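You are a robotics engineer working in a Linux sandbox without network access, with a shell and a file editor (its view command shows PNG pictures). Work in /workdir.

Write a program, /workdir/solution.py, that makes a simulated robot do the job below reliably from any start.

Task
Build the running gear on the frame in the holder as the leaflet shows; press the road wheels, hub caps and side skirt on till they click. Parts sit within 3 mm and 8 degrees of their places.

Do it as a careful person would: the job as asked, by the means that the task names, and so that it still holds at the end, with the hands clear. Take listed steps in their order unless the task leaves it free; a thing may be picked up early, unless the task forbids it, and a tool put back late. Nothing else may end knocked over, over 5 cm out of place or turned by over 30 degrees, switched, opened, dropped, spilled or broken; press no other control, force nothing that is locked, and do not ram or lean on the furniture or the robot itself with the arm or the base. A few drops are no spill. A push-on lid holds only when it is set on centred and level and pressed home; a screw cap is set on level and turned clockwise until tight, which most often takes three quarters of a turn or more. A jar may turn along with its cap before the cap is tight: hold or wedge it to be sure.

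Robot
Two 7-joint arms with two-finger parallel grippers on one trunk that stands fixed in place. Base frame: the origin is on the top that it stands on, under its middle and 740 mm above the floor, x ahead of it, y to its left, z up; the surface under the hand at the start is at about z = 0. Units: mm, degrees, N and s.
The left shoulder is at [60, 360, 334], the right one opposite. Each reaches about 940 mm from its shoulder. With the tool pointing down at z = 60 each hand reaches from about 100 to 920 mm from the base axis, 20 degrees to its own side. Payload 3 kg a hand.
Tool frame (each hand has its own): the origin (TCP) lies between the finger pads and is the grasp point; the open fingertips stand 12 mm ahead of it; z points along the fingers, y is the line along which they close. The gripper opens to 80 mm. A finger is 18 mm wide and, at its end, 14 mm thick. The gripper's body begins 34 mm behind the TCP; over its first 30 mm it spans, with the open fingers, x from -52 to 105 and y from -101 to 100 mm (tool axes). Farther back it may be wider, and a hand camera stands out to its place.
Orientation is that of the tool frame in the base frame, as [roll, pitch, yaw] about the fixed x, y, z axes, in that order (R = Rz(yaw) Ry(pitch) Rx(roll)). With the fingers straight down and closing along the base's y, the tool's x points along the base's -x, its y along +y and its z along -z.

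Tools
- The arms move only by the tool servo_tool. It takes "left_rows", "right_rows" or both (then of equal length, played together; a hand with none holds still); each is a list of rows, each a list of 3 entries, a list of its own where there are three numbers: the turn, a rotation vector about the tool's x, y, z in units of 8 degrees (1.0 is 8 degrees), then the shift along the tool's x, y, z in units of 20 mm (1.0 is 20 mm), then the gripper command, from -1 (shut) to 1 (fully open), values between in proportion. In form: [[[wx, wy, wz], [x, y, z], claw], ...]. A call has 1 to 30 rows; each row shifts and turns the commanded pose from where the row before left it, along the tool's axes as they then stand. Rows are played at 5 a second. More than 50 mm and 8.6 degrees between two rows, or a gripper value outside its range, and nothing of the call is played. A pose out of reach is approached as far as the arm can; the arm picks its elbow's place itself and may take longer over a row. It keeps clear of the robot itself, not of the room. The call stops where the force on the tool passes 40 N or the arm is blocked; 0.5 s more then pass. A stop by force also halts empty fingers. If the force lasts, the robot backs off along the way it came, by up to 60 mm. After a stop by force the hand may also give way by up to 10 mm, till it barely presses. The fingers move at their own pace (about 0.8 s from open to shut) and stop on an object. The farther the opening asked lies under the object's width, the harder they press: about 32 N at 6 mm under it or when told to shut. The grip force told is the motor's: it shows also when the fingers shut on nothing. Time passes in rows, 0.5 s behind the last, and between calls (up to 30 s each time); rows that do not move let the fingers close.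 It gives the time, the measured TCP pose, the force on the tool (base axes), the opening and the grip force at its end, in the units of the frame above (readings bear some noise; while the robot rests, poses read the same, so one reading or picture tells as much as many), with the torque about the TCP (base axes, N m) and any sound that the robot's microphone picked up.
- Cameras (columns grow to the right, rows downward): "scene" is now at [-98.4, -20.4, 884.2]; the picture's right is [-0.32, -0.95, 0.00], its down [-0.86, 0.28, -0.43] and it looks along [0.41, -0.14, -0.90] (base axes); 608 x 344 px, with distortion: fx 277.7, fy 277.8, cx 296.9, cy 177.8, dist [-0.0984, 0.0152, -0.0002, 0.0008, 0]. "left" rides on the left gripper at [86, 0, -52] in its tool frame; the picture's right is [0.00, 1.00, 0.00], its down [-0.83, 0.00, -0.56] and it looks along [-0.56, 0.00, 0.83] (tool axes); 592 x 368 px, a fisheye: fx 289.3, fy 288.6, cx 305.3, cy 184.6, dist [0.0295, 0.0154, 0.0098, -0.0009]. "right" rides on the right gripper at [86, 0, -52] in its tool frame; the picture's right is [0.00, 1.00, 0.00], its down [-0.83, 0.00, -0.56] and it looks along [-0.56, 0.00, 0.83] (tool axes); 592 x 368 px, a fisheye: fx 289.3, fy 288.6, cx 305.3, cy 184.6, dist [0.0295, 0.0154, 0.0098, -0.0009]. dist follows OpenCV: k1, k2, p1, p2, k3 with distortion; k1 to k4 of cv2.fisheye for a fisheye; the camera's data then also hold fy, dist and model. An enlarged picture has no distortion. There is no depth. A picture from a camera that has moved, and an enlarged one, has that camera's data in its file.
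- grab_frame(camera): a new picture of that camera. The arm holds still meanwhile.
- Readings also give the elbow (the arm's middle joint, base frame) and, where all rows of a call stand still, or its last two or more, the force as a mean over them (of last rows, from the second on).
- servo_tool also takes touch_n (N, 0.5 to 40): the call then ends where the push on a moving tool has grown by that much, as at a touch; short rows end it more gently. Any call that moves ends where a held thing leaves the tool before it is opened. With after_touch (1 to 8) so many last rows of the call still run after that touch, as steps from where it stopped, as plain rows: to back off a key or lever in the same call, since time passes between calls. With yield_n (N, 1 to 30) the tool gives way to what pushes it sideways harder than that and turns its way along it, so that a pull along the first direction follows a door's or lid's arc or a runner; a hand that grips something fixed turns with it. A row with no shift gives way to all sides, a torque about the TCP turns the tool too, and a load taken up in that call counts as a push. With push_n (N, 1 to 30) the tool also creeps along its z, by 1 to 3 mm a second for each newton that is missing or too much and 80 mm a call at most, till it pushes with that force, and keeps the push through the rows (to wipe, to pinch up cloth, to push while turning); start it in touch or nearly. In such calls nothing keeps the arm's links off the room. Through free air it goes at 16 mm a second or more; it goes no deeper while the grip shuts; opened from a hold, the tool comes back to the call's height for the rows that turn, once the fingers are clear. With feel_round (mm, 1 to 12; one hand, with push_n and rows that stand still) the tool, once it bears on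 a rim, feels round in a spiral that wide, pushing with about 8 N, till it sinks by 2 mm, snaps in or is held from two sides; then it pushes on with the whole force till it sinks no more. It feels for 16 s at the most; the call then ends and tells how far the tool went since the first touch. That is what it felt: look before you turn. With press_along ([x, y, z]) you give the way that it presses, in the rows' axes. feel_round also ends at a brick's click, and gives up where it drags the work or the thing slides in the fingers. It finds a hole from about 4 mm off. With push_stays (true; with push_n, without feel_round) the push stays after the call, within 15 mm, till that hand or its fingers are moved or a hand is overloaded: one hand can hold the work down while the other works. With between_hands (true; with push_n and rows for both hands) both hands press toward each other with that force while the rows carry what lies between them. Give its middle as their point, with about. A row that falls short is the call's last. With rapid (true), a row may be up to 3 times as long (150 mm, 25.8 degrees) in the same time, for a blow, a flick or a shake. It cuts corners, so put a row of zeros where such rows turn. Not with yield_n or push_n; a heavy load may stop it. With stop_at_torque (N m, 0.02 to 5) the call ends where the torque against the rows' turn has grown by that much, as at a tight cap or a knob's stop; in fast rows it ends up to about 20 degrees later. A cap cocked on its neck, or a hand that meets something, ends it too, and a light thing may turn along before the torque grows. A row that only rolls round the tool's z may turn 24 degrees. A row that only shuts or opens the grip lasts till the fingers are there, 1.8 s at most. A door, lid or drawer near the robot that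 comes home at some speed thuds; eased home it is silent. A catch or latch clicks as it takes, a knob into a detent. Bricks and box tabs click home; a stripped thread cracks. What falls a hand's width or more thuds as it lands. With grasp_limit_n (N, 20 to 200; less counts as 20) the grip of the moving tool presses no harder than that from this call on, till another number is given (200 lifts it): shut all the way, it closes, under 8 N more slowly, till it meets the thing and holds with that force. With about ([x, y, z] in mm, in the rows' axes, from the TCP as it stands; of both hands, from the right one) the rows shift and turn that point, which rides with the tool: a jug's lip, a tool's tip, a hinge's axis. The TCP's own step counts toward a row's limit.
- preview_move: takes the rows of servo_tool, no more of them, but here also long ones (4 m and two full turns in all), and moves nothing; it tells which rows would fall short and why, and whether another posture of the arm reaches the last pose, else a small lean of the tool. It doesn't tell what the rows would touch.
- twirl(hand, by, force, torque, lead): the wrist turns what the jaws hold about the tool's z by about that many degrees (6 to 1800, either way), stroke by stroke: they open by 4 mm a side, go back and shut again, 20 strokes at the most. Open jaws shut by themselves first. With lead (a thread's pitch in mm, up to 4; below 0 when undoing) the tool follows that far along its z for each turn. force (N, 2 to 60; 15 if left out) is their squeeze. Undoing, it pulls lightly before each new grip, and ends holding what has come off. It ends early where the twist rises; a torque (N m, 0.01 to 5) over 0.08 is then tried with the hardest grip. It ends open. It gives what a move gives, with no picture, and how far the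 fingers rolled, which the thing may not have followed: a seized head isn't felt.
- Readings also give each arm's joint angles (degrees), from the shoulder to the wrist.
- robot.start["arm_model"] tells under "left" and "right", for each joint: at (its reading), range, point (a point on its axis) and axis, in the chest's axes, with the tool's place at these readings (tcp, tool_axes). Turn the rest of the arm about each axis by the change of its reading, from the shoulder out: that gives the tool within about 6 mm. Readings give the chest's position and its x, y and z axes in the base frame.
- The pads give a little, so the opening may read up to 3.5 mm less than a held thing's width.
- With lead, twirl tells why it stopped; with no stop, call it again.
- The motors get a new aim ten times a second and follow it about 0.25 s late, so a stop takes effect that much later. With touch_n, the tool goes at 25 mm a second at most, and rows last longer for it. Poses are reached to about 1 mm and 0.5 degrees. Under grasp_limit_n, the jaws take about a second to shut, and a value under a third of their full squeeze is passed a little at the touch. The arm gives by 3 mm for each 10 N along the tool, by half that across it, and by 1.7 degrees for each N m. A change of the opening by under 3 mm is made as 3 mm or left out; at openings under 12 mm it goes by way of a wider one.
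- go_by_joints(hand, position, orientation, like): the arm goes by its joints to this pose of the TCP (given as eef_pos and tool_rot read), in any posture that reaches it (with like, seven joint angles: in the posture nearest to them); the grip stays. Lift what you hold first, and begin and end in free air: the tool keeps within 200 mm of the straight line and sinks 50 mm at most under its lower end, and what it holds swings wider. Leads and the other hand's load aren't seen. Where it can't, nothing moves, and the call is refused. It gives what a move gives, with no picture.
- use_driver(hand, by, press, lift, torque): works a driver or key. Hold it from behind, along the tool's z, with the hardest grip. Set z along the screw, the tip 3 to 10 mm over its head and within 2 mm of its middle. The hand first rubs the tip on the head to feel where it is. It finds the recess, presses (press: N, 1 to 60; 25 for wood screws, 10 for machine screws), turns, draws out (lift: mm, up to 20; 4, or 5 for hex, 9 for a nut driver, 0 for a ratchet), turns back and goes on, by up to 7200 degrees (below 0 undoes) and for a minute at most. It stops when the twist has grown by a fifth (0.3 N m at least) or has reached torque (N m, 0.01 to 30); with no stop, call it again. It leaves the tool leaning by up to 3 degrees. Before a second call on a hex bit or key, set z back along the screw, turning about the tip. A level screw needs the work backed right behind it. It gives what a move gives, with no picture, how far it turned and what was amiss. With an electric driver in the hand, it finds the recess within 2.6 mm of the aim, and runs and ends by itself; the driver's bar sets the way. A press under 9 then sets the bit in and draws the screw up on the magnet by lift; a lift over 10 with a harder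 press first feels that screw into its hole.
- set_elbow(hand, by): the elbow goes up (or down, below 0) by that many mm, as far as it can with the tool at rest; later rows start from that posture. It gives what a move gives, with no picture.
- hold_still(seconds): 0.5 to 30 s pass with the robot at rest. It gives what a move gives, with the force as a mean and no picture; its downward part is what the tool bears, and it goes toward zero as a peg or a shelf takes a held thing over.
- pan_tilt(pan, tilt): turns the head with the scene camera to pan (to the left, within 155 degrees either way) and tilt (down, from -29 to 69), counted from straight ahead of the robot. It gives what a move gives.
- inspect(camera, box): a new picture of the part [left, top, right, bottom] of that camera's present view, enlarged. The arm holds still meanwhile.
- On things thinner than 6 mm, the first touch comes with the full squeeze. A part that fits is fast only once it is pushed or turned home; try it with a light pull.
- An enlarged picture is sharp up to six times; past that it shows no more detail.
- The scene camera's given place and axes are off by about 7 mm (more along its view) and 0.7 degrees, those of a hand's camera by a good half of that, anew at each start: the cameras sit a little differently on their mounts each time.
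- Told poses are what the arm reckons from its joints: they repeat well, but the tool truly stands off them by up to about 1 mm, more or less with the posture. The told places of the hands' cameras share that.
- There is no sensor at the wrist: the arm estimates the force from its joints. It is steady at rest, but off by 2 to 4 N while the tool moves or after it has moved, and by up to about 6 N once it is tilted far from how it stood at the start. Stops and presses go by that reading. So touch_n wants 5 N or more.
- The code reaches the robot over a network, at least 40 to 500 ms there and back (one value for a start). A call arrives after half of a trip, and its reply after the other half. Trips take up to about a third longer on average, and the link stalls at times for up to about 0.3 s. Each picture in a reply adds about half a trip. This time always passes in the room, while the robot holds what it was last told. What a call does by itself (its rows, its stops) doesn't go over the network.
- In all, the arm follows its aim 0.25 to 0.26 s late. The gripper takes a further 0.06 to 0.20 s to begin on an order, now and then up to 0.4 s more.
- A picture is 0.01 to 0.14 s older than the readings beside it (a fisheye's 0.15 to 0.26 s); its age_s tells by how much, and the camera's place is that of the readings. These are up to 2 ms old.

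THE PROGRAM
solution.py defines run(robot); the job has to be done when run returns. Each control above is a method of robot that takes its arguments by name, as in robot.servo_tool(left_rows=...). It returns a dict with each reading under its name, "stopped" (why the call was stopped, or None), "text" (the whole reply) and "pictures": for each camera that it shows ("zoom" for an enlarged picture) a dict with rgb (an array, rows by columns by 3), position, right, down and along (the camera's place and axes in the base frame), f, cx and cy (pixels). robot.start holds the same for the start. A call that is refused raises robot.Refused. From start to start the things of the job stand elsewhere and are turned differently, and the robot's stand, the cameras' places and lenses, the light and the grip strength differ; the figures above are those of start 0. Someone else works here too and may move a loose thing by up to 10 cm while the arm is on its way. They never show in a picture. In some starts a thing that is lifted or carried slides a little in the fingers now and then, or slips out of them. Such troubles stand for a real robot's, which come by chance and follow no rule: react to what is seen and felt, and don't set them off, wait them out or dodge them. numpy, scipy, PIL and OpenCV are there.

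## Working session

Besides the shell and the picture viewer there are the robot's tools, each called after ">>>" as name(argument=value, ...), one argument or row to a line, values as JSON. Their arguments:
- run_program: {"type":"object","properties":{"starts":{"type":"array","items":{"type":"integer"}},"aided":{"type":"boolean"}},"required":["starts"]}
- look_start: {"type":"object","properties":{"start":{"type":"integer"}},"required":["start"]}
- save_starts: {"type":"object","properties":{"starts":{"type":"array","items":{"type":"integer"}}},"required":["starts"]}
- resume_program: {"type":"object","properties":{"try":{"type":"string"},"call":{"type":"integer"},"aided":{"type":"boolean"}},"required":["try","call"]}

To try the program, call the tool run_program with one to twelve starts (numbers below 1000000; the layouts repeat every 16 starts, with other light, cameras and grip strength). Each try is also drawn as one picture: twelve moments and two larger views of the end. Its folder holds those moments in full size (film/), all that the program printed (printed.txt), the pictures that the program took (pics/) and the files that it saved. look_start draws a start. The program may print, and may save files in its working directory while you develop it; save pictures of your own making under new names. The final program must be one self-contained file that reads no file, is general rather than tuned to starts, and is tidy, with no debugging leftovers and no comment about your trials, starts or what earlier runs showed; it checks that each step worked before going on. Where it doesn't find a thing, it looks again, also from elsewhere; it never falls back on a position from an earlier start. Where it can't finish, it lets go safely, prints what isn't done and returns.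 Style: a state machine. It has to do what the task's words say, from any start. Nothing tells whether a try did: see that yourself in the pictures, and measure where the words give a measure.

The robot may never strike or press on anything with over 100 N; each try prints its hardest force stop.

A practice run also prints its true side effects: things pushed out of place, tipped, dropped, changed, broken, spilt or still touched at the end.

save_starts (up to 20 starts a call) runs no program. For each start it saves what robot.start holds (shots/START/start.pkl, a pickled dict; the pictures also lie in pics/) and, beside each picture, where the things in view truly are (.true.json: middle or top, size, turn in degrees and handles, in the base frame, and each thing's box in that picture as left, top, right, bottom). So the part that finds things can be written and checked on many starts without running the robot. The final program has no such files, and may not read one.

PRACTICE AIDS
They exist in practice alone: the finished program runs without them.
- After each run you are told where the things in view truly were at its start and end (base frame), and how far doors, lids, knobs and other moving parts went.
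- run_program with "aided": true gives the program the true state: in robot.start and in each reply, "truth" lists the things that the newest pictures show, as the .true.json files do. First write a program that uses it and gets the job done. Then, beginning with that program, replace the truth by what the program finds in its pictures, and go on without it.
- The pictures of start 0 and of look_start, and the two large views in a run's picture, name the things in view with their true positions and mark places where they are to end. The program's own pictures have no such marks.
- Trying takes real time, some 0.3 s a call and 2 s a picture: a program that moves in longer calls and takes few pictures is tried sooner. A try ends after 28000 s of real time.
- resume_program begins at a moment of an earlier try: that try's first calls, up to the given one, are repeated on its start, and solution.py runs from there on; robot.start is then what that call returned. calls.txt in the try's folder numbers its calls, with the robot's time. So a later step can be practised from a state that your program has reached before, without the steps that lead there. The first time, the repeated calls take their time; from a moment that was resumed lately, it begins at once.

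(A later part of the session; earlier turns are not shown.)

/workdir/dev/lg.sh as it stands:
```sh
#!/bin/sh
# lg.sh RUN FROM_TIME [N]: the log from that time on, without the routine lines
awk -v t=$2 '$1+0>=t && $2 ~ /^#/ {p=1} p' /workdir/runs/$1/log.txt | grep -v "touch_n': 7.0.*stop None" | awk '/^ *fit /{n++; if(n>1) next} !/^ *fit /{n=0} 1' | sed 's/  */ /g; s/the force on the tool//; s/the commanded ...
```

>>> run_program(
  starts=[1607,1612,1613,1614,1615,2407,2423,2415,2412,2413,2410,2400],
)

```text
start 1607: the program ran to its end; ended at 478 s after 325 calls; force stops 0; side effects: none; picture: runs/041_start1607/film.png
truly, at the start (base frame, mm): smooth idler middle [537.0, 396.0, 14.0], turned -99.0 degrees; toothed sprocket middle [336.0, -332.0, 14.0], turned -98.0 degrees; moulded track middle [238.0, -9.0, 11.0], turned 104.0 degrees; big road wheel middle [408.0, 344.0, 14.0], turned -99.0 degrees; big road wheel middle [487.0, 331.0, 14.0], turned -99.0 degrees; big road wheel middle [566.0, 319.0, 14.0], turned -99.0 degrees; big road wheel middle [226.0, -245.0, 14.0], turned -98.0 degrees; big road wheel middle [305.0, -255.0, 14.0], turned -98.0 degrees; big road wheel middle [385.0, -266.0, 14.0], turned -98.0 degrees; hub cap middle [458.0, 409.0, 11.0], turned -99.0 degrees; side skirt middle [484.0, 39.0, 6.0], turned -83.0 degrees; leaflet middle [639.0, -16.0, 133.0], turned -90.0 degrees; blue kitting tray middle [492.0, 367.0, 7.0], turned -99.0 degrees; track side frame middle [380.0, 40.0, 25.0], turned -90.0 degrees; red tape gun middle [158.0, 754.0, 29.0], turned 10.0 degrees
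truly, at the end (base frame, mm): smooth idler middle [380.0, 178.0, 23.0], turned -100.0 degrees; toothed sprocket middle [380.0, -99.0, 23.0], turned -139.0 degrees; moulded track middle [374.0, 40.0, 23.0], turned -90.0 degrees; big road wheel middle [369.0, 60.0, 23.0], turned -102.0 degrees; big road wheel middle [369.0, 100.0, 23.0], turned -103.0 degrees; big road wheel middle [369.0, 140.0, 23.0], turned -84.0 degrees; big road wheel middle [369.0, -60.0, 23.0], turned -98.0 degrees; big road wheel middle [369.0, -20.0, 23.0], turned -99.0 degrees; big road wheel middle [369.0, 20.0, 23.0], turned -102.0 degrees; hub cap middle [381.0, 179.0, 37.0], turned -104.0 degrees; hub cap middle [380.0, -99.0, 37.0], turned -72.0 degrees; side skirt middle [484.0, 39.0, 6.0], turned -83.0 degrees
Not done: side skirt

start 1612: the program ran to its end; ended at 635 s after 369 calls; force stops 0; side effects: none; picture: runs/041_start1612/film.png
truly, at the start (base frame, mm): smooth idler middle [401.0, 451.0, 14.0], turned -94.0 degrees; toothed sprocket middle [395.0, -309.0, 14.0], turned -105.0 degrees; moulded track middle [266.0, 112.0, 11.0], turned -90.0 degrees; big road wheel middle [276.0, 388.0, 14.0], turned -94.0 degrees; big road wheel middle [356.0, 382.0, 14.0], turned -94.0 degrees; big road wheel middle [435.0, 377.0, 14.0], turned -94.0 degrees; big road wheel middle [297.0, -209.0, 14.0], turned -105.0 degrees; big road wheel middle [375.0, -229.0, 14.0], turned -105.0 degrees; big road wheel middle [452.0, -249.0, 14.0], turned -105.0 degrees; hub cap middle [321.0, 457.0, 11.0], turned -94.0 degrees; hub cap middle [318.0, -288.0, 11.0], turned -105.0 degrees; side skirt middle [502.0, 18.0, 6.0], turned -85.0 degrees; leaflet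 middle [649.0, 82.0, 133.0], turned -89.0 degrees; blue kitting tray middle [358.0, 418.0, 7.0], turned -94.0 degrees; track side frame middle [380.0, 90.0, 25.0], turned -90.0 degrees; red tape gun middle [158.0, 804.0, 29.0], turned 10.0 degrees
truly, at the end (base frame, mm): smooth idler middle [381.0, 228.0, 23.0], turned -94.0 degrees; toothed sprocket middle [381.0, -49.0, 23.0], turned -96.0 degrees; moulded track middle [375.0, 90.0, 23.0], turned -90.0 degrees; big road wheel middle [369.0, -10.0, 23.0], turned -122.0 degrees; big road wheel middle [369.0, 150.0, 23.0], turned -105.0 degrees; big road wheel middle [369.0, 110.0, 23.0], turned -94.0 degrees; big road wheel middle [369.0, 30.0, 23.0], turned -105.0 degrees; big road wheel middle [369.0, 190.0, 23.0], turned -89.0 degrees; big road wheel middle [369.0, 70.0, 23.0], turned -105.0 degrees; hub cap middle [381.0, 229.0, 37.0], turned -118.0 degrees; hub cap middle [381.0, -49.0, 37.0], turned -105.0 degrees; side skirt middle [400.0, 90.0, 38.0], turned -90.0 degrees; blue kitting tray middle [358.0, 418.0, 7.0], turned -94.0 degrees
The running gear is complete.

start 1613: the program ran to its end; ended at 593 s after 396 calls; force stops 0; side effects: none; picture: runs/041_start1613/film.png
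truly, at the start (base frame, mm): smooth idler middle [538.0, 411.0, 14.0], turned -97.0 degrees; toothed sprocket middle [335.0, -321.0, 14.0], turned -91.0 degrees; moulded track middle [202.0, -10.0, 10.0], turned 112.0 degrees; big road wheel middle [411.0, 353.0, 14.0], turned -97.0 degrees; big road wheel middle [490.0, 344.0, 14.0], turned -97.0 degrees; big road wheel middle [570.0, 335.0, 14.0], turned -97.0 degrees; big road wheel middle [216.0, -247.0, 14.0], turned -91.0 degrees; big road wheel middle [296.0, -248.0, 14.0], turned -91.0 degrees; big road wheel middle [376.0, -249.0, 14.0], turned -91.0 degrees; hub cap middle [459.0, 420.0, 11.0], turned -97.0 degrees; hub cap middle [255.0, -319.0, 11.0], turned -91.0 degrees; side skirt middle [487.0, 88.0, 6.0], turned 96.0 degrees; leaflet middle [648.0, 40.0, 133.0], turned -90.0 degrees; blue kitting tray middle [494.0, 380.0, 7.0], turned -97.0 degrees; track side frame middle [380.0, 40.0, 25.0], turned -90.0 degrees; red tape gun middle [158.0, 754.0, 29.0], turned 10.0 degrees
truly, at the end (base frame, mm): smooth idler middle [381.0, 180.0, 23.0], turned -97.0 degrees; toothed sprocket middle [382.0, -98.0, 23.0], turned -96.0 degrees; moulded track middle [374.0, 41.0, 23.0], turned -90.0 degrees; big road wheel middle [370.0, 100.0, 23.0], turned -107.0 degrees; big road wheel middle [370.0, 140.0, 23.0], turned -93.0 degrees; big road wheel middle [370.0, 20.0, 23.0], turned -106.0 degrees; big road wheel middle [369.0, -60.0, 23.0], turned -92.0 degrees; big road wheel middle [369.0, -20.0, 23.0], turned -91.0 degrees; big road wheel middle [370.0, 60.0, 23.0], turned -91.0 degrees; hub cap middle [381.0, -99.0, 37.0], turned -106.0 degrees; hub cap middle [382.0, 179.0, 37.0], turned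 -74.0 degrees; side skirt middle [401.0, 41.0, 39.0], turned -90.0 degrees
Not done: side skirt (no click heard)

start 1614: the program ran to its end; ended at 593 s after 350 calls; force stops 0; side effects: none; picture: runs/041_start1614/film.png
truly, at the start (base frame, mm): smooth idler middle [372.0, 355.0, 14.0], turned -97.0 degrees; toothed sprocket middle [325.0, -342.0, 14.0], turned -83.0 degrees; moulded track middle [202.0, 44.0, 10.0], turned -63.0 degrees; big road wheel middle [245.0, 298.0, 14.0], turned -97.0 degrees; big road wheel middle [324.0, 289.0, 14.0], turned -97.0 degrees; big road wheel middle [404.0, 279.0, 14.0], turned -97.0 degrees; big road wheel middle [198.0, -285.0, 14.0], turned -83.0 degrees; big road wheel middle [277.0, -275.0, 14.0], turned -83.0 degrees; big road wheel middle [356.0, -266.0, 14.0], turned -83.0 degrees; hub cap middle [293.0, 365.0, 11.0], turned -97.0 degrees; hub cap middle [246.0, -352.0, 11.0], turned -83.0 degrees; side skirt middle [481.0, 12.0, 6.0], turned -98.0 degrees; leaflet middle [647.0, 53.0, 133.0], turned -91.0 degrees; track side frame middle [380.0, -10.0, 25.0], turned -90.0 degrees; blue kitting tray middle [328.0, 324.0, 7.0], turned -97.0 degrees
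truly, at the end (base frame, mm): smooth idler middle [382.0, 129.0, 23.0], turned -96.0 degrees; toothed sprocket middle [382.0, -149.0, 23.0], turned -78.0 degrees; moulded track middle [375.0, -9.0, 23.0], turned -90.0 degrees; big road wheel middle [369.0, -70.0, 23.0], turned -127.0 degrees; big road wheel middle [369.0, 90.0, 23.0], turned -81.0 degrees; big road wheel middle [369.0, 50.0, 23.0], turned -97.0 degrees; big road wheel middle [369.0, -110.0, 23.0], turned -68.0 degrees; big road wheel middle [369.0, -30.0, 23.0], turned -83.0 degrees; big road wheel middle [369.0, 10.0, 23.0], turned -83.0 degrees; hub cap middle [381.0, 129.0, 37.0], turned -98.0 degrees; hub cap middle [381.0, -149.0, 37.0], turned -21.0 degrees; side skirt middle [400.0, -10.0, 38.0], turned -90.0 degrees
The running gear is complete.

start 1615: the program ran to its end; ended at 592 s after 378 calls; force stops 0; side effects: none; picture: runs/041_start1615/film.png
truly, at the start (base frame, mm): smooth idler middle [388.0, 439.0, 14.0], turned -88.0 degrees; toothed sprocket middle [313.0, -337.0, 14.0], turned -92.0 degrees; moulded track middle [211.0, 15.0, 10.0], turned -63.0 degrees; big road wheel middle [271.0, 362.0, 14.0], turned -88.0 degrees; big road wheel middle [351.0, 365.0, 14.0], turned -88.0 degrees; big road wheel middle [431.0, 369.0, 14.0], turned -88.0 degrees; big road wheel middle [195.0, -261.0, 14.0], turned -92.0 degrees; big road wheel middle [275.0, -264.0, 14.0], turned -92.0 degrees; big road wheel middle [355.0, -266.0, 14.0], turned -92.0 degrees; hub cap middle [308.0, 435.0, 11.0], turned -88.0 degrees; side skirt middle [503.0, 11.0, 6.0], turned -93.0 degrees; leaflet middle [645.0, 36.0, 133.0], turned -91.0 degrees; blue kitting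 tray middle [349.0, 401.0, 7.0], turned -88.0 degrees; track side frame middle [380.0, 40.0, 25.0], turned -90.0 degrees; red tape gun middle [158.0, 754.0, 29.0], turned 10.0 degrees
truly, at the end (base frame, mm): smooth idler middle [381.0, 179.0, 23.0], turned -88.0 degrees; toothed sprocket middle [381.0, -99.0, 23.0], turned -96.0 degrees; moulded track middle [374.0, 40.0, 23.0], turned -90.0 degrees; big road wheel middle [369.0, -20.0, 23.0], turned -87.0 degrees; big road wheel middle [369.0, 140.0, 23.0], turned -71.0 degrees; big road wheel middle [369.0, 100.0, 23.0], turned -87.0 degrees; big road wheel middle [369.0, -60.0, 23.0], turned -78.0 degrees; big road wheel middle [369.0, 20.0, 23.0], turned -92.0 degrees; big road wheel middle [369.0, 60.0, 23.0], turned -93.0 degrees; hub cap middle [381.0, 179.0, 37.0], turned -75.0 degrees; hub cap middle [381.0, -99.0, 37.0], turned -32.0 degrees; side skirt middle [400.0, 40.0, 38.0], turned -90.0 degrees; blue kitting tray middle [349.0, 401.0, 7.0], turned -88.0 degrees
The running gear is complete.

start 2407: the program ran to its end; ended at 521 s after 352 calls; force stops 0; side effects: none; picture: runs/041_start2407/film.png
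truly, at the start (base frame, mm): smooth idler middle [537.0, 396.0, 14.0], turned -99.0 degrees; toothed sprocket middle [336.0, -332.0, 14.0], turned -98.0 degrees; moulded track middle [238.0, -9.0, 11.0], turned 104.0 degrees; big road wheel middle [408.0, 344.0, 14.0], turned -99.0 degrees; big road wheel middle [487.0, 331.0, 14.0], turned -99.0 degrees; big road wheel middle [566.0, 319.0, 14.0], turned -99.0 degrees; big road wheel middle [226.0, -245.0, 14.0], turned -98.0 degrees; big road wheel middle [305.0, -255.0, 14.0], turned -98.0 degrees; big road wheel middle [385.0, -266.0, 14.0], turned -98.0 degrees; hub cap middle [458.0, 409.0, 11.0], turned -99.0 degrees; hub cap middle [256.0, -321.0, 11.0], turned -98.0 degrees; side skirt middle [484.0, 39.0, 6.0], turned -83.0 degrees; leaflet middle [639.0, -16.0, 133.0], turned -90.0 degrees; blue kitting tray middle [492.0, 367.0, 7.0], turned -99.0 degrees; track side frame middle [380.0, 40.0, 25.0], turned -90.0 degrees
truly, at the end (base frame, mm): smooth idler middle [381.0, 179.0, 23.0], turned -100.0 degrees; toothed sprocket middle [381.0, -99.0, 23.0], turned -95.0 degrees; moulded track middle [375.0, 40.0, 23.0], turned -90.0 degrees; big road wheel middle [369.0, 60.0, 23.0], turned -103.0 degrees; big road wheel middle [369.0, 100.0, 23.0], turned -101.0 degrees; big road wheel middle [369.0, 140.0, 23.0], turned -91.0 degrees; big road wheel middle [369.0, -60.0, 23.0], turned -95.0 degrees; big road wheel middle [369.0, -20.0, 23.0], turned -107.0 degrees; big road wheel middle [369.0, 20.0, 23.0], turned -98.0 degrees; hub cap middle [381.0, 179.0, 37.0], turned -103.0 degrees; hub cap middle [381.0, -99.0, 37.0], turned -49.0 degrees; side skirt middle [400.0, 40.0, 38.0], turned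 -90.0 degrees
The running gear is complete.

start 2423: the program ran to its end; ended at 538 s after 327 calls; force stops 0; side effects: none; picture: runs/041_start2423/film.png
truly, at the start (base frame, mm): smooth idler middle [537.0, 396.0, 14.0], turned -99.0 degrees; toothed sprocket middle [336.0, -332.0, 14.0], turned -98.0 degrees; moulded track middle [238.0, -9.0, 11.0], turned 104.0 degrees; big road wheel middle [408.0, 344.0, 14.0], turned -99.0 degrees; big road wheel middle [487.0, 331.0, 14.0], turned -99.0 degrees; big road wheel middle [566.0, 319.0, 14.0], turned -99.0 degrees; big road wheel middle [226.0, -245.0, 14.0], turned -98.0 degrees; big road wheel middle [305.0, -255.0, 14.0], turned -98.0 degrees; big road wheel middle [385.0, -266.0, 14.0], turned -98.0 degrees; hub cap middle [458.0, 409.0, 11.0], turned -99.0 degrees; side skirt middle [484.0, 39.0, 6.0], turned -83.0 degrees; leaflet middle [639.0, -16.0, 133.0], turned -90.0 degrees; track side frame middle [380.0, 40.0, 25.0], turned -90.0 degrees; blue kitting tray middle [492.0, 367.0, 7.0], turned -99.0 degrees; red tape gun middle [158.0, 754.0, 29.0], turned 10.0 degrees
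truly, at the end (base frame, mm): smooth idler middle [382.0, 179.0, 23.0], turned -105.0 degrees; toothed sprocket middle [382.0, -99.0, 23.0], turned -96.0 degrees; moulded track middle [375.0, 39.0, 23.0], turned -90.0 degrees; big road wheel middle [369.0, 60.0, 23.0], turned -99.0 degrees; big road wheel middle [369.0, 100.0, 23.0], turned -99.0 degrees; big road wheel middle [370.0, 140.0, 23.0], turned -97.0 degrees; big road wheel middle [369.0, -60.0, 23.0], turned -114.0 degrees; big road wheel middle [369.0, -20.0, 23.0], turned -98.0 degrees; big road wheel middle [369.0, 20.0, 23.0], turned -98.0 degrees; hub cap middle [382.0, 179.0, 37.0], turned -101.0 degrees; hub cap middle [381.0, -99.0, 37.0], turned -69.0 degrees; side skirt middle [400.0, 40.0, 38.0], turned -90.0 degrees
The running gear is complete.

start 2415: the program ran to its end; ended at 643 s after 365 calls; force stops 0; side effects: none; picture: runs/041_start2415/film.png
truly, at the start (base frame, mm): smooth idler middle [388.0, 439.0, 14.0], turned -88.0 degrees; toothed sprocket middle [313.0, -337.0, 14.0], turned -92.0 degrees; moulded track middle [211.0, 15.0, 10.0], turned -63.0 degrees; big road wheel middle [271.0, 362.0, 14.0], turned -88.0 degrees; big road wheel middle [351.0, 365.0, 14.0], turned -88.0 degrees; big road wheel middle [431.0, 369.0, 14.0], turned -88.0 degrees; big road wheel middle [195.0, -261.0, 14.0], turned -92.0 degrees; big road wheel middle [275.0, -264.0, 14.0], turned -92.0 degrees; big road wheel middle [355.0, -266.0, 14.0], turned -92.0 degrees; hub cap middle [308.0, 436.0, 11.0], turned -88.0 degrees; side skirt middle [503.0, 12.0, 6.0], turned -93.0 degrees; leaflet middle [645.0, 37.0, 133.0], turned -91.0 degrees; track side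 frame middle [380.0, 40.0, 25.0], turned -90.0 degrees; blue kitting tray middle [349.0, 401.0, 7.0], turned -88.0 degrees
truly, at the end (base frame, mm): smooth idler middle [382.0, 178.0, 23.0], turned -120.0 degrees; toothed sprocket middle [382.0, -100.0, 23.0], turned -96.0 degrees; moulded track middle [374.0, 38.0, 23.0], turned -90.0 degrees; big road wheel middle [369.0, -20.0, 23.0], turned -88.0 degrees; big road wheel middle [369.0, 140.0, 23.0], turned -71.0 degrees; big road wheel middle [369.0, 100.0, 23.0], turned -88.0 degrees; big road wheel middle [369.0, -60.0, 23.0], turned -92.0 degrees; big road wheel middle [369.0, 20.0, 23.0], turned -92.0 degrees; big road wheel middle [369.0, 60.0, 23.0], turned -92.0 degrees; hub cap middle [381.0, 179.0, 37.0], turned -75.0 degrees; hub cap middle [381.0, -99.0, 37.0], turned -17.0 degrees; side skirt middle [400.0, 40.0, 38.0], turned -90.0 degrees; blue kitting tray middle [349.0, 401.0, 7.0], turned -88.0 degrees
The running gear is complete.

start 2412: the program ran to its end; ended at 589 s after 375 calls; force stops 0; side effects: none; picture: runs/041_start2412/film.png
truly, at the start (base frame, mm): smooth idler middle [401.0, 451.0, 14.0], turned -94.0 degrees; toothed sprocket middle [395.0, -309.0, 14.0], turned -105.0 degrees; moulded track middle [266.0, 112.0, 11.0], turned -90.0 degrees; big road wheel middle [276.0, 388.0, 14.0], turned -94.0 degrees; big road wheel middle [356.0, 382.0, 14.0], turned -94.0 degrees; big road wheel middle [435.0, 377.0, 14.0], turned -94.0 degrees; big road wheel middle [297.0, -209.0, 14.0], turned -105.0 degrees; big road wheel middle [375.0, -229.0, 14.0], turned -105.0 degrees; big road wheel middle [452.0, -249.0, 14.0], turned -105.0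 degrees; hub cap middle [321.0, 457.0, 11.0], turned -94.0 degrees; hub cap middle [318.0, -288.0, 11.0], turned -105.0 degrees; side skirt middle [502.0, 18.0, 6.0], turned -85.0 degrees; leaflet middle [649.0, 82.0, 133.0], turned -89.0 degrees; blue kitting tray middle [358.0, 418.0, 7.0], turned -94.0 degrees; track side frame middle [380.0, 90.0, 25.0], turned -90.0 degrees; red tape gun middle [158.0, 804.0, 29.0], turned 10.0 degrees
truly, at the end (base frame, mm): smooth idler middle [381.0, 229.0, 23.0], turned -95.0 degrees; toothed sprocket middle [381.0, -49.0, 23.0], turned -96.0 degrees; moulded track middle [373.0, 91.0, 23.0], turned -90.0 degrees; big road wheel middle [369.0, -10.0, 23.0], turned -110.0 degrees; big road wheel middle [369.0, 150.0, 23.0], turned -94.0 degrees; big road wheel middle [369.0, 110.0, 23.0], turned -94.0 degrees; big road wheel middle [369.0, 70.0, 23.0], turned -105.0 degrees; big road wheel middle [369.0, 30.0, 23.0], turned -115.0 degrees; big road wheel middle [369.0, 190.0, 23.0], turned -89.0 degrees; hub cap middle [381.0, 229.0, 37.0], turned -94.0 degrees; hub cap middle [381.0, -49.0, 37.0], turned -105.0 degrees; side skirt middle [400.0, 90.0, 38.0], turned -90.0 degrees; blue kitting tray middle [358.0, 418.0, 7.0], turned -94.0 degrees
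The running gear is complete.

start 2413: the program ran to its end; ended at 554 s after 343 calls; force stops 0; side effects: none; picture: runs/041_start2413/film.png
truly, at the start (base frame, mm): smooth idler middle [538.0, 411.0, 14.0], turned -97.0 degrees; toothed sprocket middle [335.0, -321.0, 14.0], turned -91.0 degrees; moulded track middle [202.0, -10.0, 10.0], turned 112.0 degrees; big road wheel middle [411.0, 353.0, 14.0], turned -97.0 degrees; big road wheel middle [490.0, 344.0, 14.0], turned -97.0 degrees; big road wheel middle [569.0, 335.0, 14.0], turned -97.0 degrees; big road wheel middle [216.0, -247.0, 14.0], turned -91.0 degrees; big road wheel middle [296.0, -248.0, 14.0], turned -91.0 degrees; big road wheel middle [376.0, -249.0, 14.0], turned -91.0 degrees; hub cap middle [459.0, 420.0, 11.0], turned -97.0 degrees; side skirt middle [487.0, 88.0, 6.0], turned 96.0 degrees; leaflet middle [648.0, 40.0, 133.0], turned -90.0 degrees; blue kitting tray middle [494.0, 380.0, 7.0], turned -97.0 degrees; track side frame middle [380.0, 40.0, 25.0], turned -90.0 degrees; red tape gun middle [158.0, 754.0, 29.0], turned 10.0 degrees
truly, at the end (base frame, mm): smooth idler middle [380.0, 178.0, 23.0], turned -97.0 degrees; toothed sprocket middle [381.0, -99.0, 23.0], turned -97.0 degrees; moulded track middle [374.0, 40.0, 23.0], turned -90.0 degrees; big road wheel middle [369.0, 100.0, 23.0], turned -97.0 degrees; big road wheel middle [369.0, 140.0, 23.0], turned -83.0 degrees; big road wheel middle [369.0, 20.0, 23.0], turned -98.0 degrees; big road wheel middle [369.0, -60.0, 23.0], turned -84.0 degrees; big road wheel middle [369.0, -20.0, 23.0], turned -91.0 degrees; big road wheel middle [369.0, 60.0, 23.0], turned -91.0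 degrees; hub cap middle [381.0, 179.0, 37.0], turned -97.0 degrees; hub cap middle [381.0, -99.0, 37.0], turned -61.0 degrees; side skirt middle [400.0, 40.0, 38.0], turned -90.0 degrees
The running gear is complete.

start 2410: the program ran to its end; ended at 704 s after 368 calls; force stops 0; side effects: none; picture: runs/041_start2410/film.png
truly, at the start (base frame, mm): smooth idler middle [437.0, 356.0, 14.0], turned -100.0 degrees; toothed sprocket middle [315.0, -369.0, 14.0], turned -93.0 degrees; moulded track middle [120.0, 72.0, 9.0], turned 85.0 degrees; big road wheel middle [306.0, 307.0, 14.0], turned -100.0 degrees; big road wheel middle [385.0, 292.0, 14.0], turned -100.0 degrees; big road wheel middle [463.0, 278.0, 14.0], turned -100.0 degrees; big road wheel middle [199.0, -290.0, 14.0], turned -93.0 degrees; big road wheel middle [279.0, -295.0, 14.0], turned -93.0 degrees; big road wheel middle [359.0, -299.0, 14.0], turned -93.0 degrees; hub cap middle [358.0, 370.0, 11.0], turned -100.0 degrees; hub cap middle [235.0, -364.0, 11.0], turned -93.0 degrees; side skirt middle [427.0, -96.0, 6.0], turned 104.0 degrees; leaflet middle [597.0, -30.0, 133.0], turned -92.0 degrees; track side frame middle [330.0, -10.0, 25.0], turned -90.0 degrees; blue kitting tray middle [391.0, 327.0, 7.0], turned -100.0 degrees
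truly, at the end (base frame, mm): smooth idler middle [331.0, 128.0, 23.0], turned -100.0 degrees; toothed sprocket middle [332.0, -150.0, 23.0], turned -96.0 degrees; moulded track middle [325.0, -10.0, 23.0], turned -90.0 degrees; big road wheel middle [319.0, -70.0, 23.0], turned -103.0 degrees; big road wheel middle [319.0, 50.0, 23.0], turned -102.0 degrees; big road wheel middle [319.0, 90.0, 23.0], turned -86.0 degrees; big road wheel middle [319.0, -110.0, 23.0], turned -72.0 degrees; big road wheel middle [319.0, -30.0, 23.0], turned -94.0 degrees; big road wheel middle [319.0, 10.0, 23.0], turned -93.0 degrees; hub cap middle [331.0, 129.0, 37.0], turned -104.0 degrees; hub cap middle [331.0, -149.0, 37.0], turned -35.0 degrees; side skirt middle [350.0, -10.0, 38.0], turned -90.0 degrees; blue kitting tray middle [391.0, 327.0, 7.0], turned -100.0 degrees
The running gear is complete.

start 2400: the program ran to its end; ended at 635 s after 348 calls; force stops 0; side effects: none; picture: runs/041_start2400/film.png
truly, at the start (base frame, mm): smooth idler middle [336.0, 248.0, 14.0], turned -92.0 degrees; toothed sprocket middle [428.0, -461.0, 14.0], turned -76.0 degrees; moulded track middle [244.0, -63.0, 11.0], turned 88.0 degrees; big road wheel middle [213.0, 180.0, 14.0], turned -92.0 degrees; big road wheel middle [293.0, 177.0, 14.0], turned -92.0 degrees; big road wheel middle [373.0, 175.0, 14.0], turned -92.0 degrees; big road wheel middle [294.0, -419.0, 14.0], turned -76.0 degrees; big road wheel middle [372.0, -401.0, 14.0], turned -76.0 degrees; big road wheel middle [450.0, -382.0, 14.0], turned -76.0 degrees; hub cap middle [256.0, 251.0, 11.0], turned -92.0 degrees; hub cap middle [350.0, -480.0, 11.0], turned -76.0 degrees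; side skirt middle [487.0, -78.0, 6.0], turned -83.0 degrees; leaflet middle [643.0, -85.0, 133.0], turned -89.0 degrees; track side frame middle [380.0, -110.0, 25.0], turned -90.0 degrees; blue kitting tray middle [294.0, 213.0, 7.0], turned -92.0 degrees; blue kitting tray middle [380.0, -435.0, 7.0], turned -76.0 degrees
truly, at the end (base frame, mm): smooth idler middle [382.0, 29.0, 23.0], turned -90.0 degrees; toothed sprocket middle [382.0, -249.0, 23.0], turned -75.0 degrees; moulded track middle [375.0, -111.0, 23.0], turned -90.0 degrees; big road wheel middle [369.0, -170.0, 23.0], turned -92.0 degrees; big road wheel middle [369.0, -50.0, 23.0], turned -92.0 degrees; big road wheel middle [369.0, -90.0, 23.0], turned -92.0 degrees; big road wheel middle [369.0, -210.0, 23.0], turned -137.0 degrees; big road wheel middle [369.0, -10.0, 23.0], turned -60.0 degrees; big road wheel middle [369.0, -130.0, 23.0], turned -76.0 degrees; hub cap middle [381.0, -249.0, 37.0], turned -91.0 degrees; hub cap middle [381.0, 29.0, 37.0], turned -76.0 degrees; side skirt middle [400.0, -110.0, 38.0], turned -90.0 degrees; blue kitting tray middle [380.0, -435.0, 7.0], turned -76.0 degrees
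The running gear is complete.
```

```bash
cd /workdir && sh dev/lg.sh 041_start1607 395 45 | cut -c1-165 | sed 's/stop row [0-9]* (.* hand):  changed by as much as was asked.*/TOUCH/; s/heard None//' | tail -22; echo; grep -n "" runs/041_start1613/log.txt | sed -n '/choose -> GRASP side skirt SEAT/,$p' | cut -d: -f2- | sed 's/  */ /g; s/stop stopped in row [0-9]* (.* hand): the force on the tool changed.*/TOUCH/; s/heard None//; s/stop None//' | cut -c1-150 | grep -v "'touch_n': 7.0" | tail -32
```

```text
 fit track guess [ 56. 0. -15. 90. 0. 0.] -> [55.31, -0.1, -13.7, 89.75, -0.14, 0.0] sup 0.72 inview 0.40
 436.6 #291-295 align -> INSERT at [375. 95.3 57.9 -89.7 0.1 0.2] gap 52.8 tw 0 part-seat [-0.1 -0.2 30.1]
 #296 {'touch_n': 9} pos [374.8 95.2 29. ] F [-1.1 0. 4.5] gap 52.8  stop None
 440.4 #295-296 insert -> PRESS at [374.8 95.2 29. -89.8 0.2 0. ] gap 52.8 tw 0 part-seat [-0.4 -0.3 1.1]
 #297 {'push_n': 8} pos [375.2 95.1 29. ] F [-3.3 -1.3 9.3] gap 52.8  stop None
 443.6 #296-298 press -> RELEASE at [375.1 95.7 29. -89.8 0.1 0.2] gap 52.8 tw 0 part-seat [-0.1 0.2 1.2]
 446.9 #298-301 release -> CHECK at [374.6 95.7 85.5 -89.6 -0.1 -0.1] gap 60.8 tw 0
 fit track guess [374. 39.8 14. 0. 0. 0. ] -> [373.31, 39.52, 13.86, 0.02, 0.0, 0.0] sup 0.52 inview 0.89
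 450.9 #301-307 check -> CHOOSE at [399.9 379.8 449.6 -90. 0. 0.1] gap 60.8 tw 0
 450.9 #307-307 choose -> SEARCH side skirt SEAT left part [239.3 -8.7 2. 194.4] start [ 253.2 -62.9 16.5 -255.6 0. 0. ] open 69 room 15.5 end [374. 95.8 28.5 -90. 0
 450.9 #307-310 search -> CHOOSE side[484.1 39.1 2. 6.7]
 450.9 #310-310 choose -> SEARCH side skirt SEAT left part [239.3 -8.7 2. 194.4] start [ 253.2 -62.9 16.5 -255.6 0. 0. ] open 69 room 15.5 end [374. 95.8 28.5 -90. 0
 450.9 #310-313 search -> CHOOSE side[484.1 39.1 2. 6.6]
 450.9 #313-313 choose -> SEARCH side skirt SEAT left part [239.3 -8.7 2. 194.4] start [ 253.2 -62.9 16.5 -255.6 0. 0. ] open 69 room 15.5 end [374. 95.8 28.5 -90. 0
 450.9 #313-316 search -> HUNT side[484.1 39.1 2. 6.7]
 450.9 #316-319 hunt -> EXAMINE 
 450.9 #319-319 examine -> SEARCH 
 450.9 #319-322 search -> CHOOSE side[484.1 39.1 2. 6.7]
 450.9 #322-322 choose -> SEARCH side skirt SEAT left part [239.3 -8.7 2. 194.4] start [ 253.2 -62.9 16.5 -255.6 0. 0. ] open 69 room 15.5 end [374. 95.8 28.5 -90. 0
 450.9 #322-325 search -> CHOOSE side[484.1 39.1 2. 6.6]
 450.9 #325-325 choose -> SEARCH side skirt SEAT left part [239.3 -8.7 2. 194.4] start [ 253.2 -62.9 16.5 -255.6 0. 0. ] open 69 room 15.5 end [374. 95.8 28.5 -90. 0
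 450.9 #325-325 withdraw -> END at [399.9 379.8 449.6 -90. 0. 0.1] gap 60.8 tw 0

 #355 {'push_n': 25} pos [400.2 25.9 50. ] F [-12.7 -15. 24.9] gap 33.1  
 #356 {'push_n': 6} pos [400.2 26. 50.2] F [-6.7 -6.4 5.1] gap 33.1  
 533.3 #354-357 press -> RELEASE at [400.4 25.6 50.7 89.3 -4. 0.5] gap 33.1 tw 0 part-seat [ 0.7 1.7 -1.2]
 537.0 #357-360 release -> CHECK at [403.7 27.1 86.7 88.8 -4. -0.1] gap 42.1 tw 0
 fit side skirt guess [400.2 40.1 33. 0. 0. 0. ] -> [400.94, 40.54, 33.63, 0.02, 0.0, 0.0] sup 1.00 inview 1.00
 541.8 #360-363 check -> TAMP at [ 400. -380.5 449.9 89.9 -0.2 0.1] gap 42.1 tw 0
 #367 {'push_n': 25} pos [404.7 111.4 54.4] F [-3.3 -7.2 25.9] gap 0.0  
 #368 {'push_n': 6} pos [404.9 111.3 55.2] F [ 2.4 -1.2 5.8] gap 0.0  
 #372 {'push_n': 25} pos [404.8 -33.4 54.2] F [-4.4 -7.8 25. ] gap 0.0  
 #373 {'push_n': 6} pos [404.6 -33.2 55.2] F [ 0.1 -2.9 6.2] gap 0.0  
 563.0 #363-376 tamp -> CHECK at [404. -33.2 85.5 89.9 -0.1 0.1] gap 49.7 tw 0
 fit side skirt guess [400.2 40.1 33. 0. 0. 0. ] -> [400.89, 40.67, 33.64, 0.13, 0.0, 0.0] sup 1.00 inview 1.00
 567.4 #376-379 check -> TAMP at [ 399.7 -380.4 449.4 90.1 -0.1 0.1] gap 49.7 tw 0
 #383 {'push_n': 25} pos [404.8 111.9 54.2] F [-6.5 -7.5 24.7] gap 0.0  
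 #384 {'push_n': 6} pos [404.6 111.5 55.2] F [ 1.3 -1.1 5.8] gap 0.0  
 #388 {'push_n': 25} pos [404.7 -33. 54.3] F [-4. -7.2 24.5] gap 0.0  
 #389 {'push_n': 6} pos [404.6 -32.9 54.6] F [ 0.8 -4.6 6.4] gap 0.0  
 588.7 #379-392 tamp -> CHECK at [404.2 -33. 84.6 90.1 -0.1 -0. ] gap 49.7 tw 0
 fit side skirt guess [400.2 40.1 33. 0. 0. 0. ] -> [400.9, 40.65, 33.59, 0.08, 0.0, 0.0] sup 1.00 inview 1.00
 592.9 #392-395 check -> CHOOSE at [ 399.8 -380.5 450.1 90.1 -0.3 0. ] gap 49.7 tw 0
 592.9 #395-395 choose -> INSPECT SEAT right part [251.3 99.5 2. 155.1] start [257.6 113.1 15.5 245.1 0. 0. ] open 50 room 16.7 end [400.2 25.1 46.5 9
 fit road wheel guess [369.2 60.1 15. 0. 0. 0. ] -> [369.15, 60.29, 15.33, 0.02, 0.0, 0.0] sup 1.00 inview 1.00
 fit road wheel guess [369.2 100.1 15. 0. 0. 0. ] -> [369.15, 100.27, 15.37, 0.02, 0.0, 0.0] sup 1.00 inview 1.00
 fit road wheel guess [369.1 140.1 15. 0. 0. 0. ] -> [369.17, 140.26, 15.36, 0.02, 0.0, 0.0] sup 1.00 inview 1.00
 fit road wheel guess [369.2 20.1 15. 0. 0. 0. ] -> [369.12, 20.27, 15.36, 0.02, 0.0, 0.0] sup 1.00 inview 1.00
 fit road wheel guess [369.2 -19.9 15. 0. 0. 0. ] -> [369.14, -19.75, 15.34, 0.02, 0.0, 0.0] sup 1.00 inview 1.00
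 fit road wheel guess [369.2 -59.9 15. 0. 0. 0. ] -> [369.12, -59.76, 15.35, 0.02, 0.0, 0.0] sup 1.00 inview 1.00
 fit hub cap guess [381.1 179.1 31.5 0. 0. 0. ] -> [381.12, 179.23, 31.71, 0.02, 0.0, 0.0] sup 0.83 inview 1.00
 fit hub cap guess [381.2 -98.9 31.5 0. 0. 0. ] -> [381.34, -98.84, 31.53, 0.02, 0.0, 0.0] sup 0.92 inview 1.00
 fit side skirt guess [400.2 40.1 33. 0. 0. 0. ] -> [400.86, 40.66, 33.63, 0.09, 0.0, 0.0] sup 1.00 inview 1.00
 592.9 #395-396 inspect -> WITHDRAW at [ 399.8 -380.5 450.1 90.1 -0.3 0. ] gap 49.7 tw 0
 592.9 #396-396 withdraw -> END at [ 399.8 -380.5 450.1 90.1 -0.3 0. ] gap 49.7 tw 0
```

```bash
cd /workdir; ls runs | tail -30; wc -l dev/src/*; cat dev/sm.sh dev/lg.sh dev/fl.sh
```

```text
037_start83
038_start72
038_start75
038_start77
038_start79
039_start1600
039_start1601
039_start1602
039_start1603
039_start1604
039_start1605
039_start1606
039_start1607
039_start1608
039_start1609
039_start1610
039_start1611
040_start1607
041_start1607
041_start1612
041_start1613
041_start1614
041_start1615
041_start2400
041_start2407
041_start2410
041_start2412
041_start2413
041_start2415
041_start2423
  113 dev/src/a_geometry.py
  250 dev/src/b_vision.py
  281 dev/src/c_parts.py
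  162 dev/src/d_arm.py
  436 dev/src/e_table.py
  600 dev/src/f_job.py
 1842 total
#!/bin/sh
# sm.sh NNN: one line per try, with the unusual transitions
for r in /workdir/runs/$1_*; do
 echo "$(basename $r) t=$(tail -1 $r/log.txt | cut -c1-7) $(tail -1 $r/printed.txt | cut -c1-80) | $(grep -E -- '-> (RECOVER|SET_DOWN|TAMP|SWEEP|DRAG|SURVEY)|choose -> SEARCH|insert -> CARRY' $r/log.txt | awk '{printf "%d:%s>%s ", $1,$3,$5}' | cut -c1-400) feel=$(grep -c feel_round $r/log.txt) tw=$(grep -c 'tw 1' $r/log.txt) lim=$(grep -c 'passed its limit' $r/log.txt) prev=$(grep -c preview $r/log.txt)"
done
#!/bin/sh
# lg.sh RUN FROM_TIME [N]: the log from that time on, without the routine lines
awk -v t=$2 '$1+0>=t && $2 ~ /^#/ {p=1} p' /workdir/runs/$1/log.txt | grep -v "touch_n': 7.0.*stop None" | awk '/^ *fit /{n++; if(n>1) next} !/^ *fit /{n=0} 1' | sed 's/  */ /g; s/the force on the tool//; s/the commanded pose.*//; s/stopped in //' | cut -c1-210 | head -${3:-60}
#!/bin/sh
# fl.sh RUN: the lines about fallen parts
grep -E "FAKE|hunt ->|examine ->|STAGE|-> (RECOVER|SET_DOWN|SWEEP|SEARCH|TAMP|WITHDRAW|HUNT)|preview|left the tool" /workdir/runs/$1/log.txt | grep -v "recover -> HUNT\|carry -> SET_DOWN\|calibrate" | sed 's/  */ /g; s/\[ /[/g; s/\. / /g; s/\.\]/]/g; s/\.[0-9] / /g; s/ part-seat.*//' | cut -c1-${2:-200}
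```

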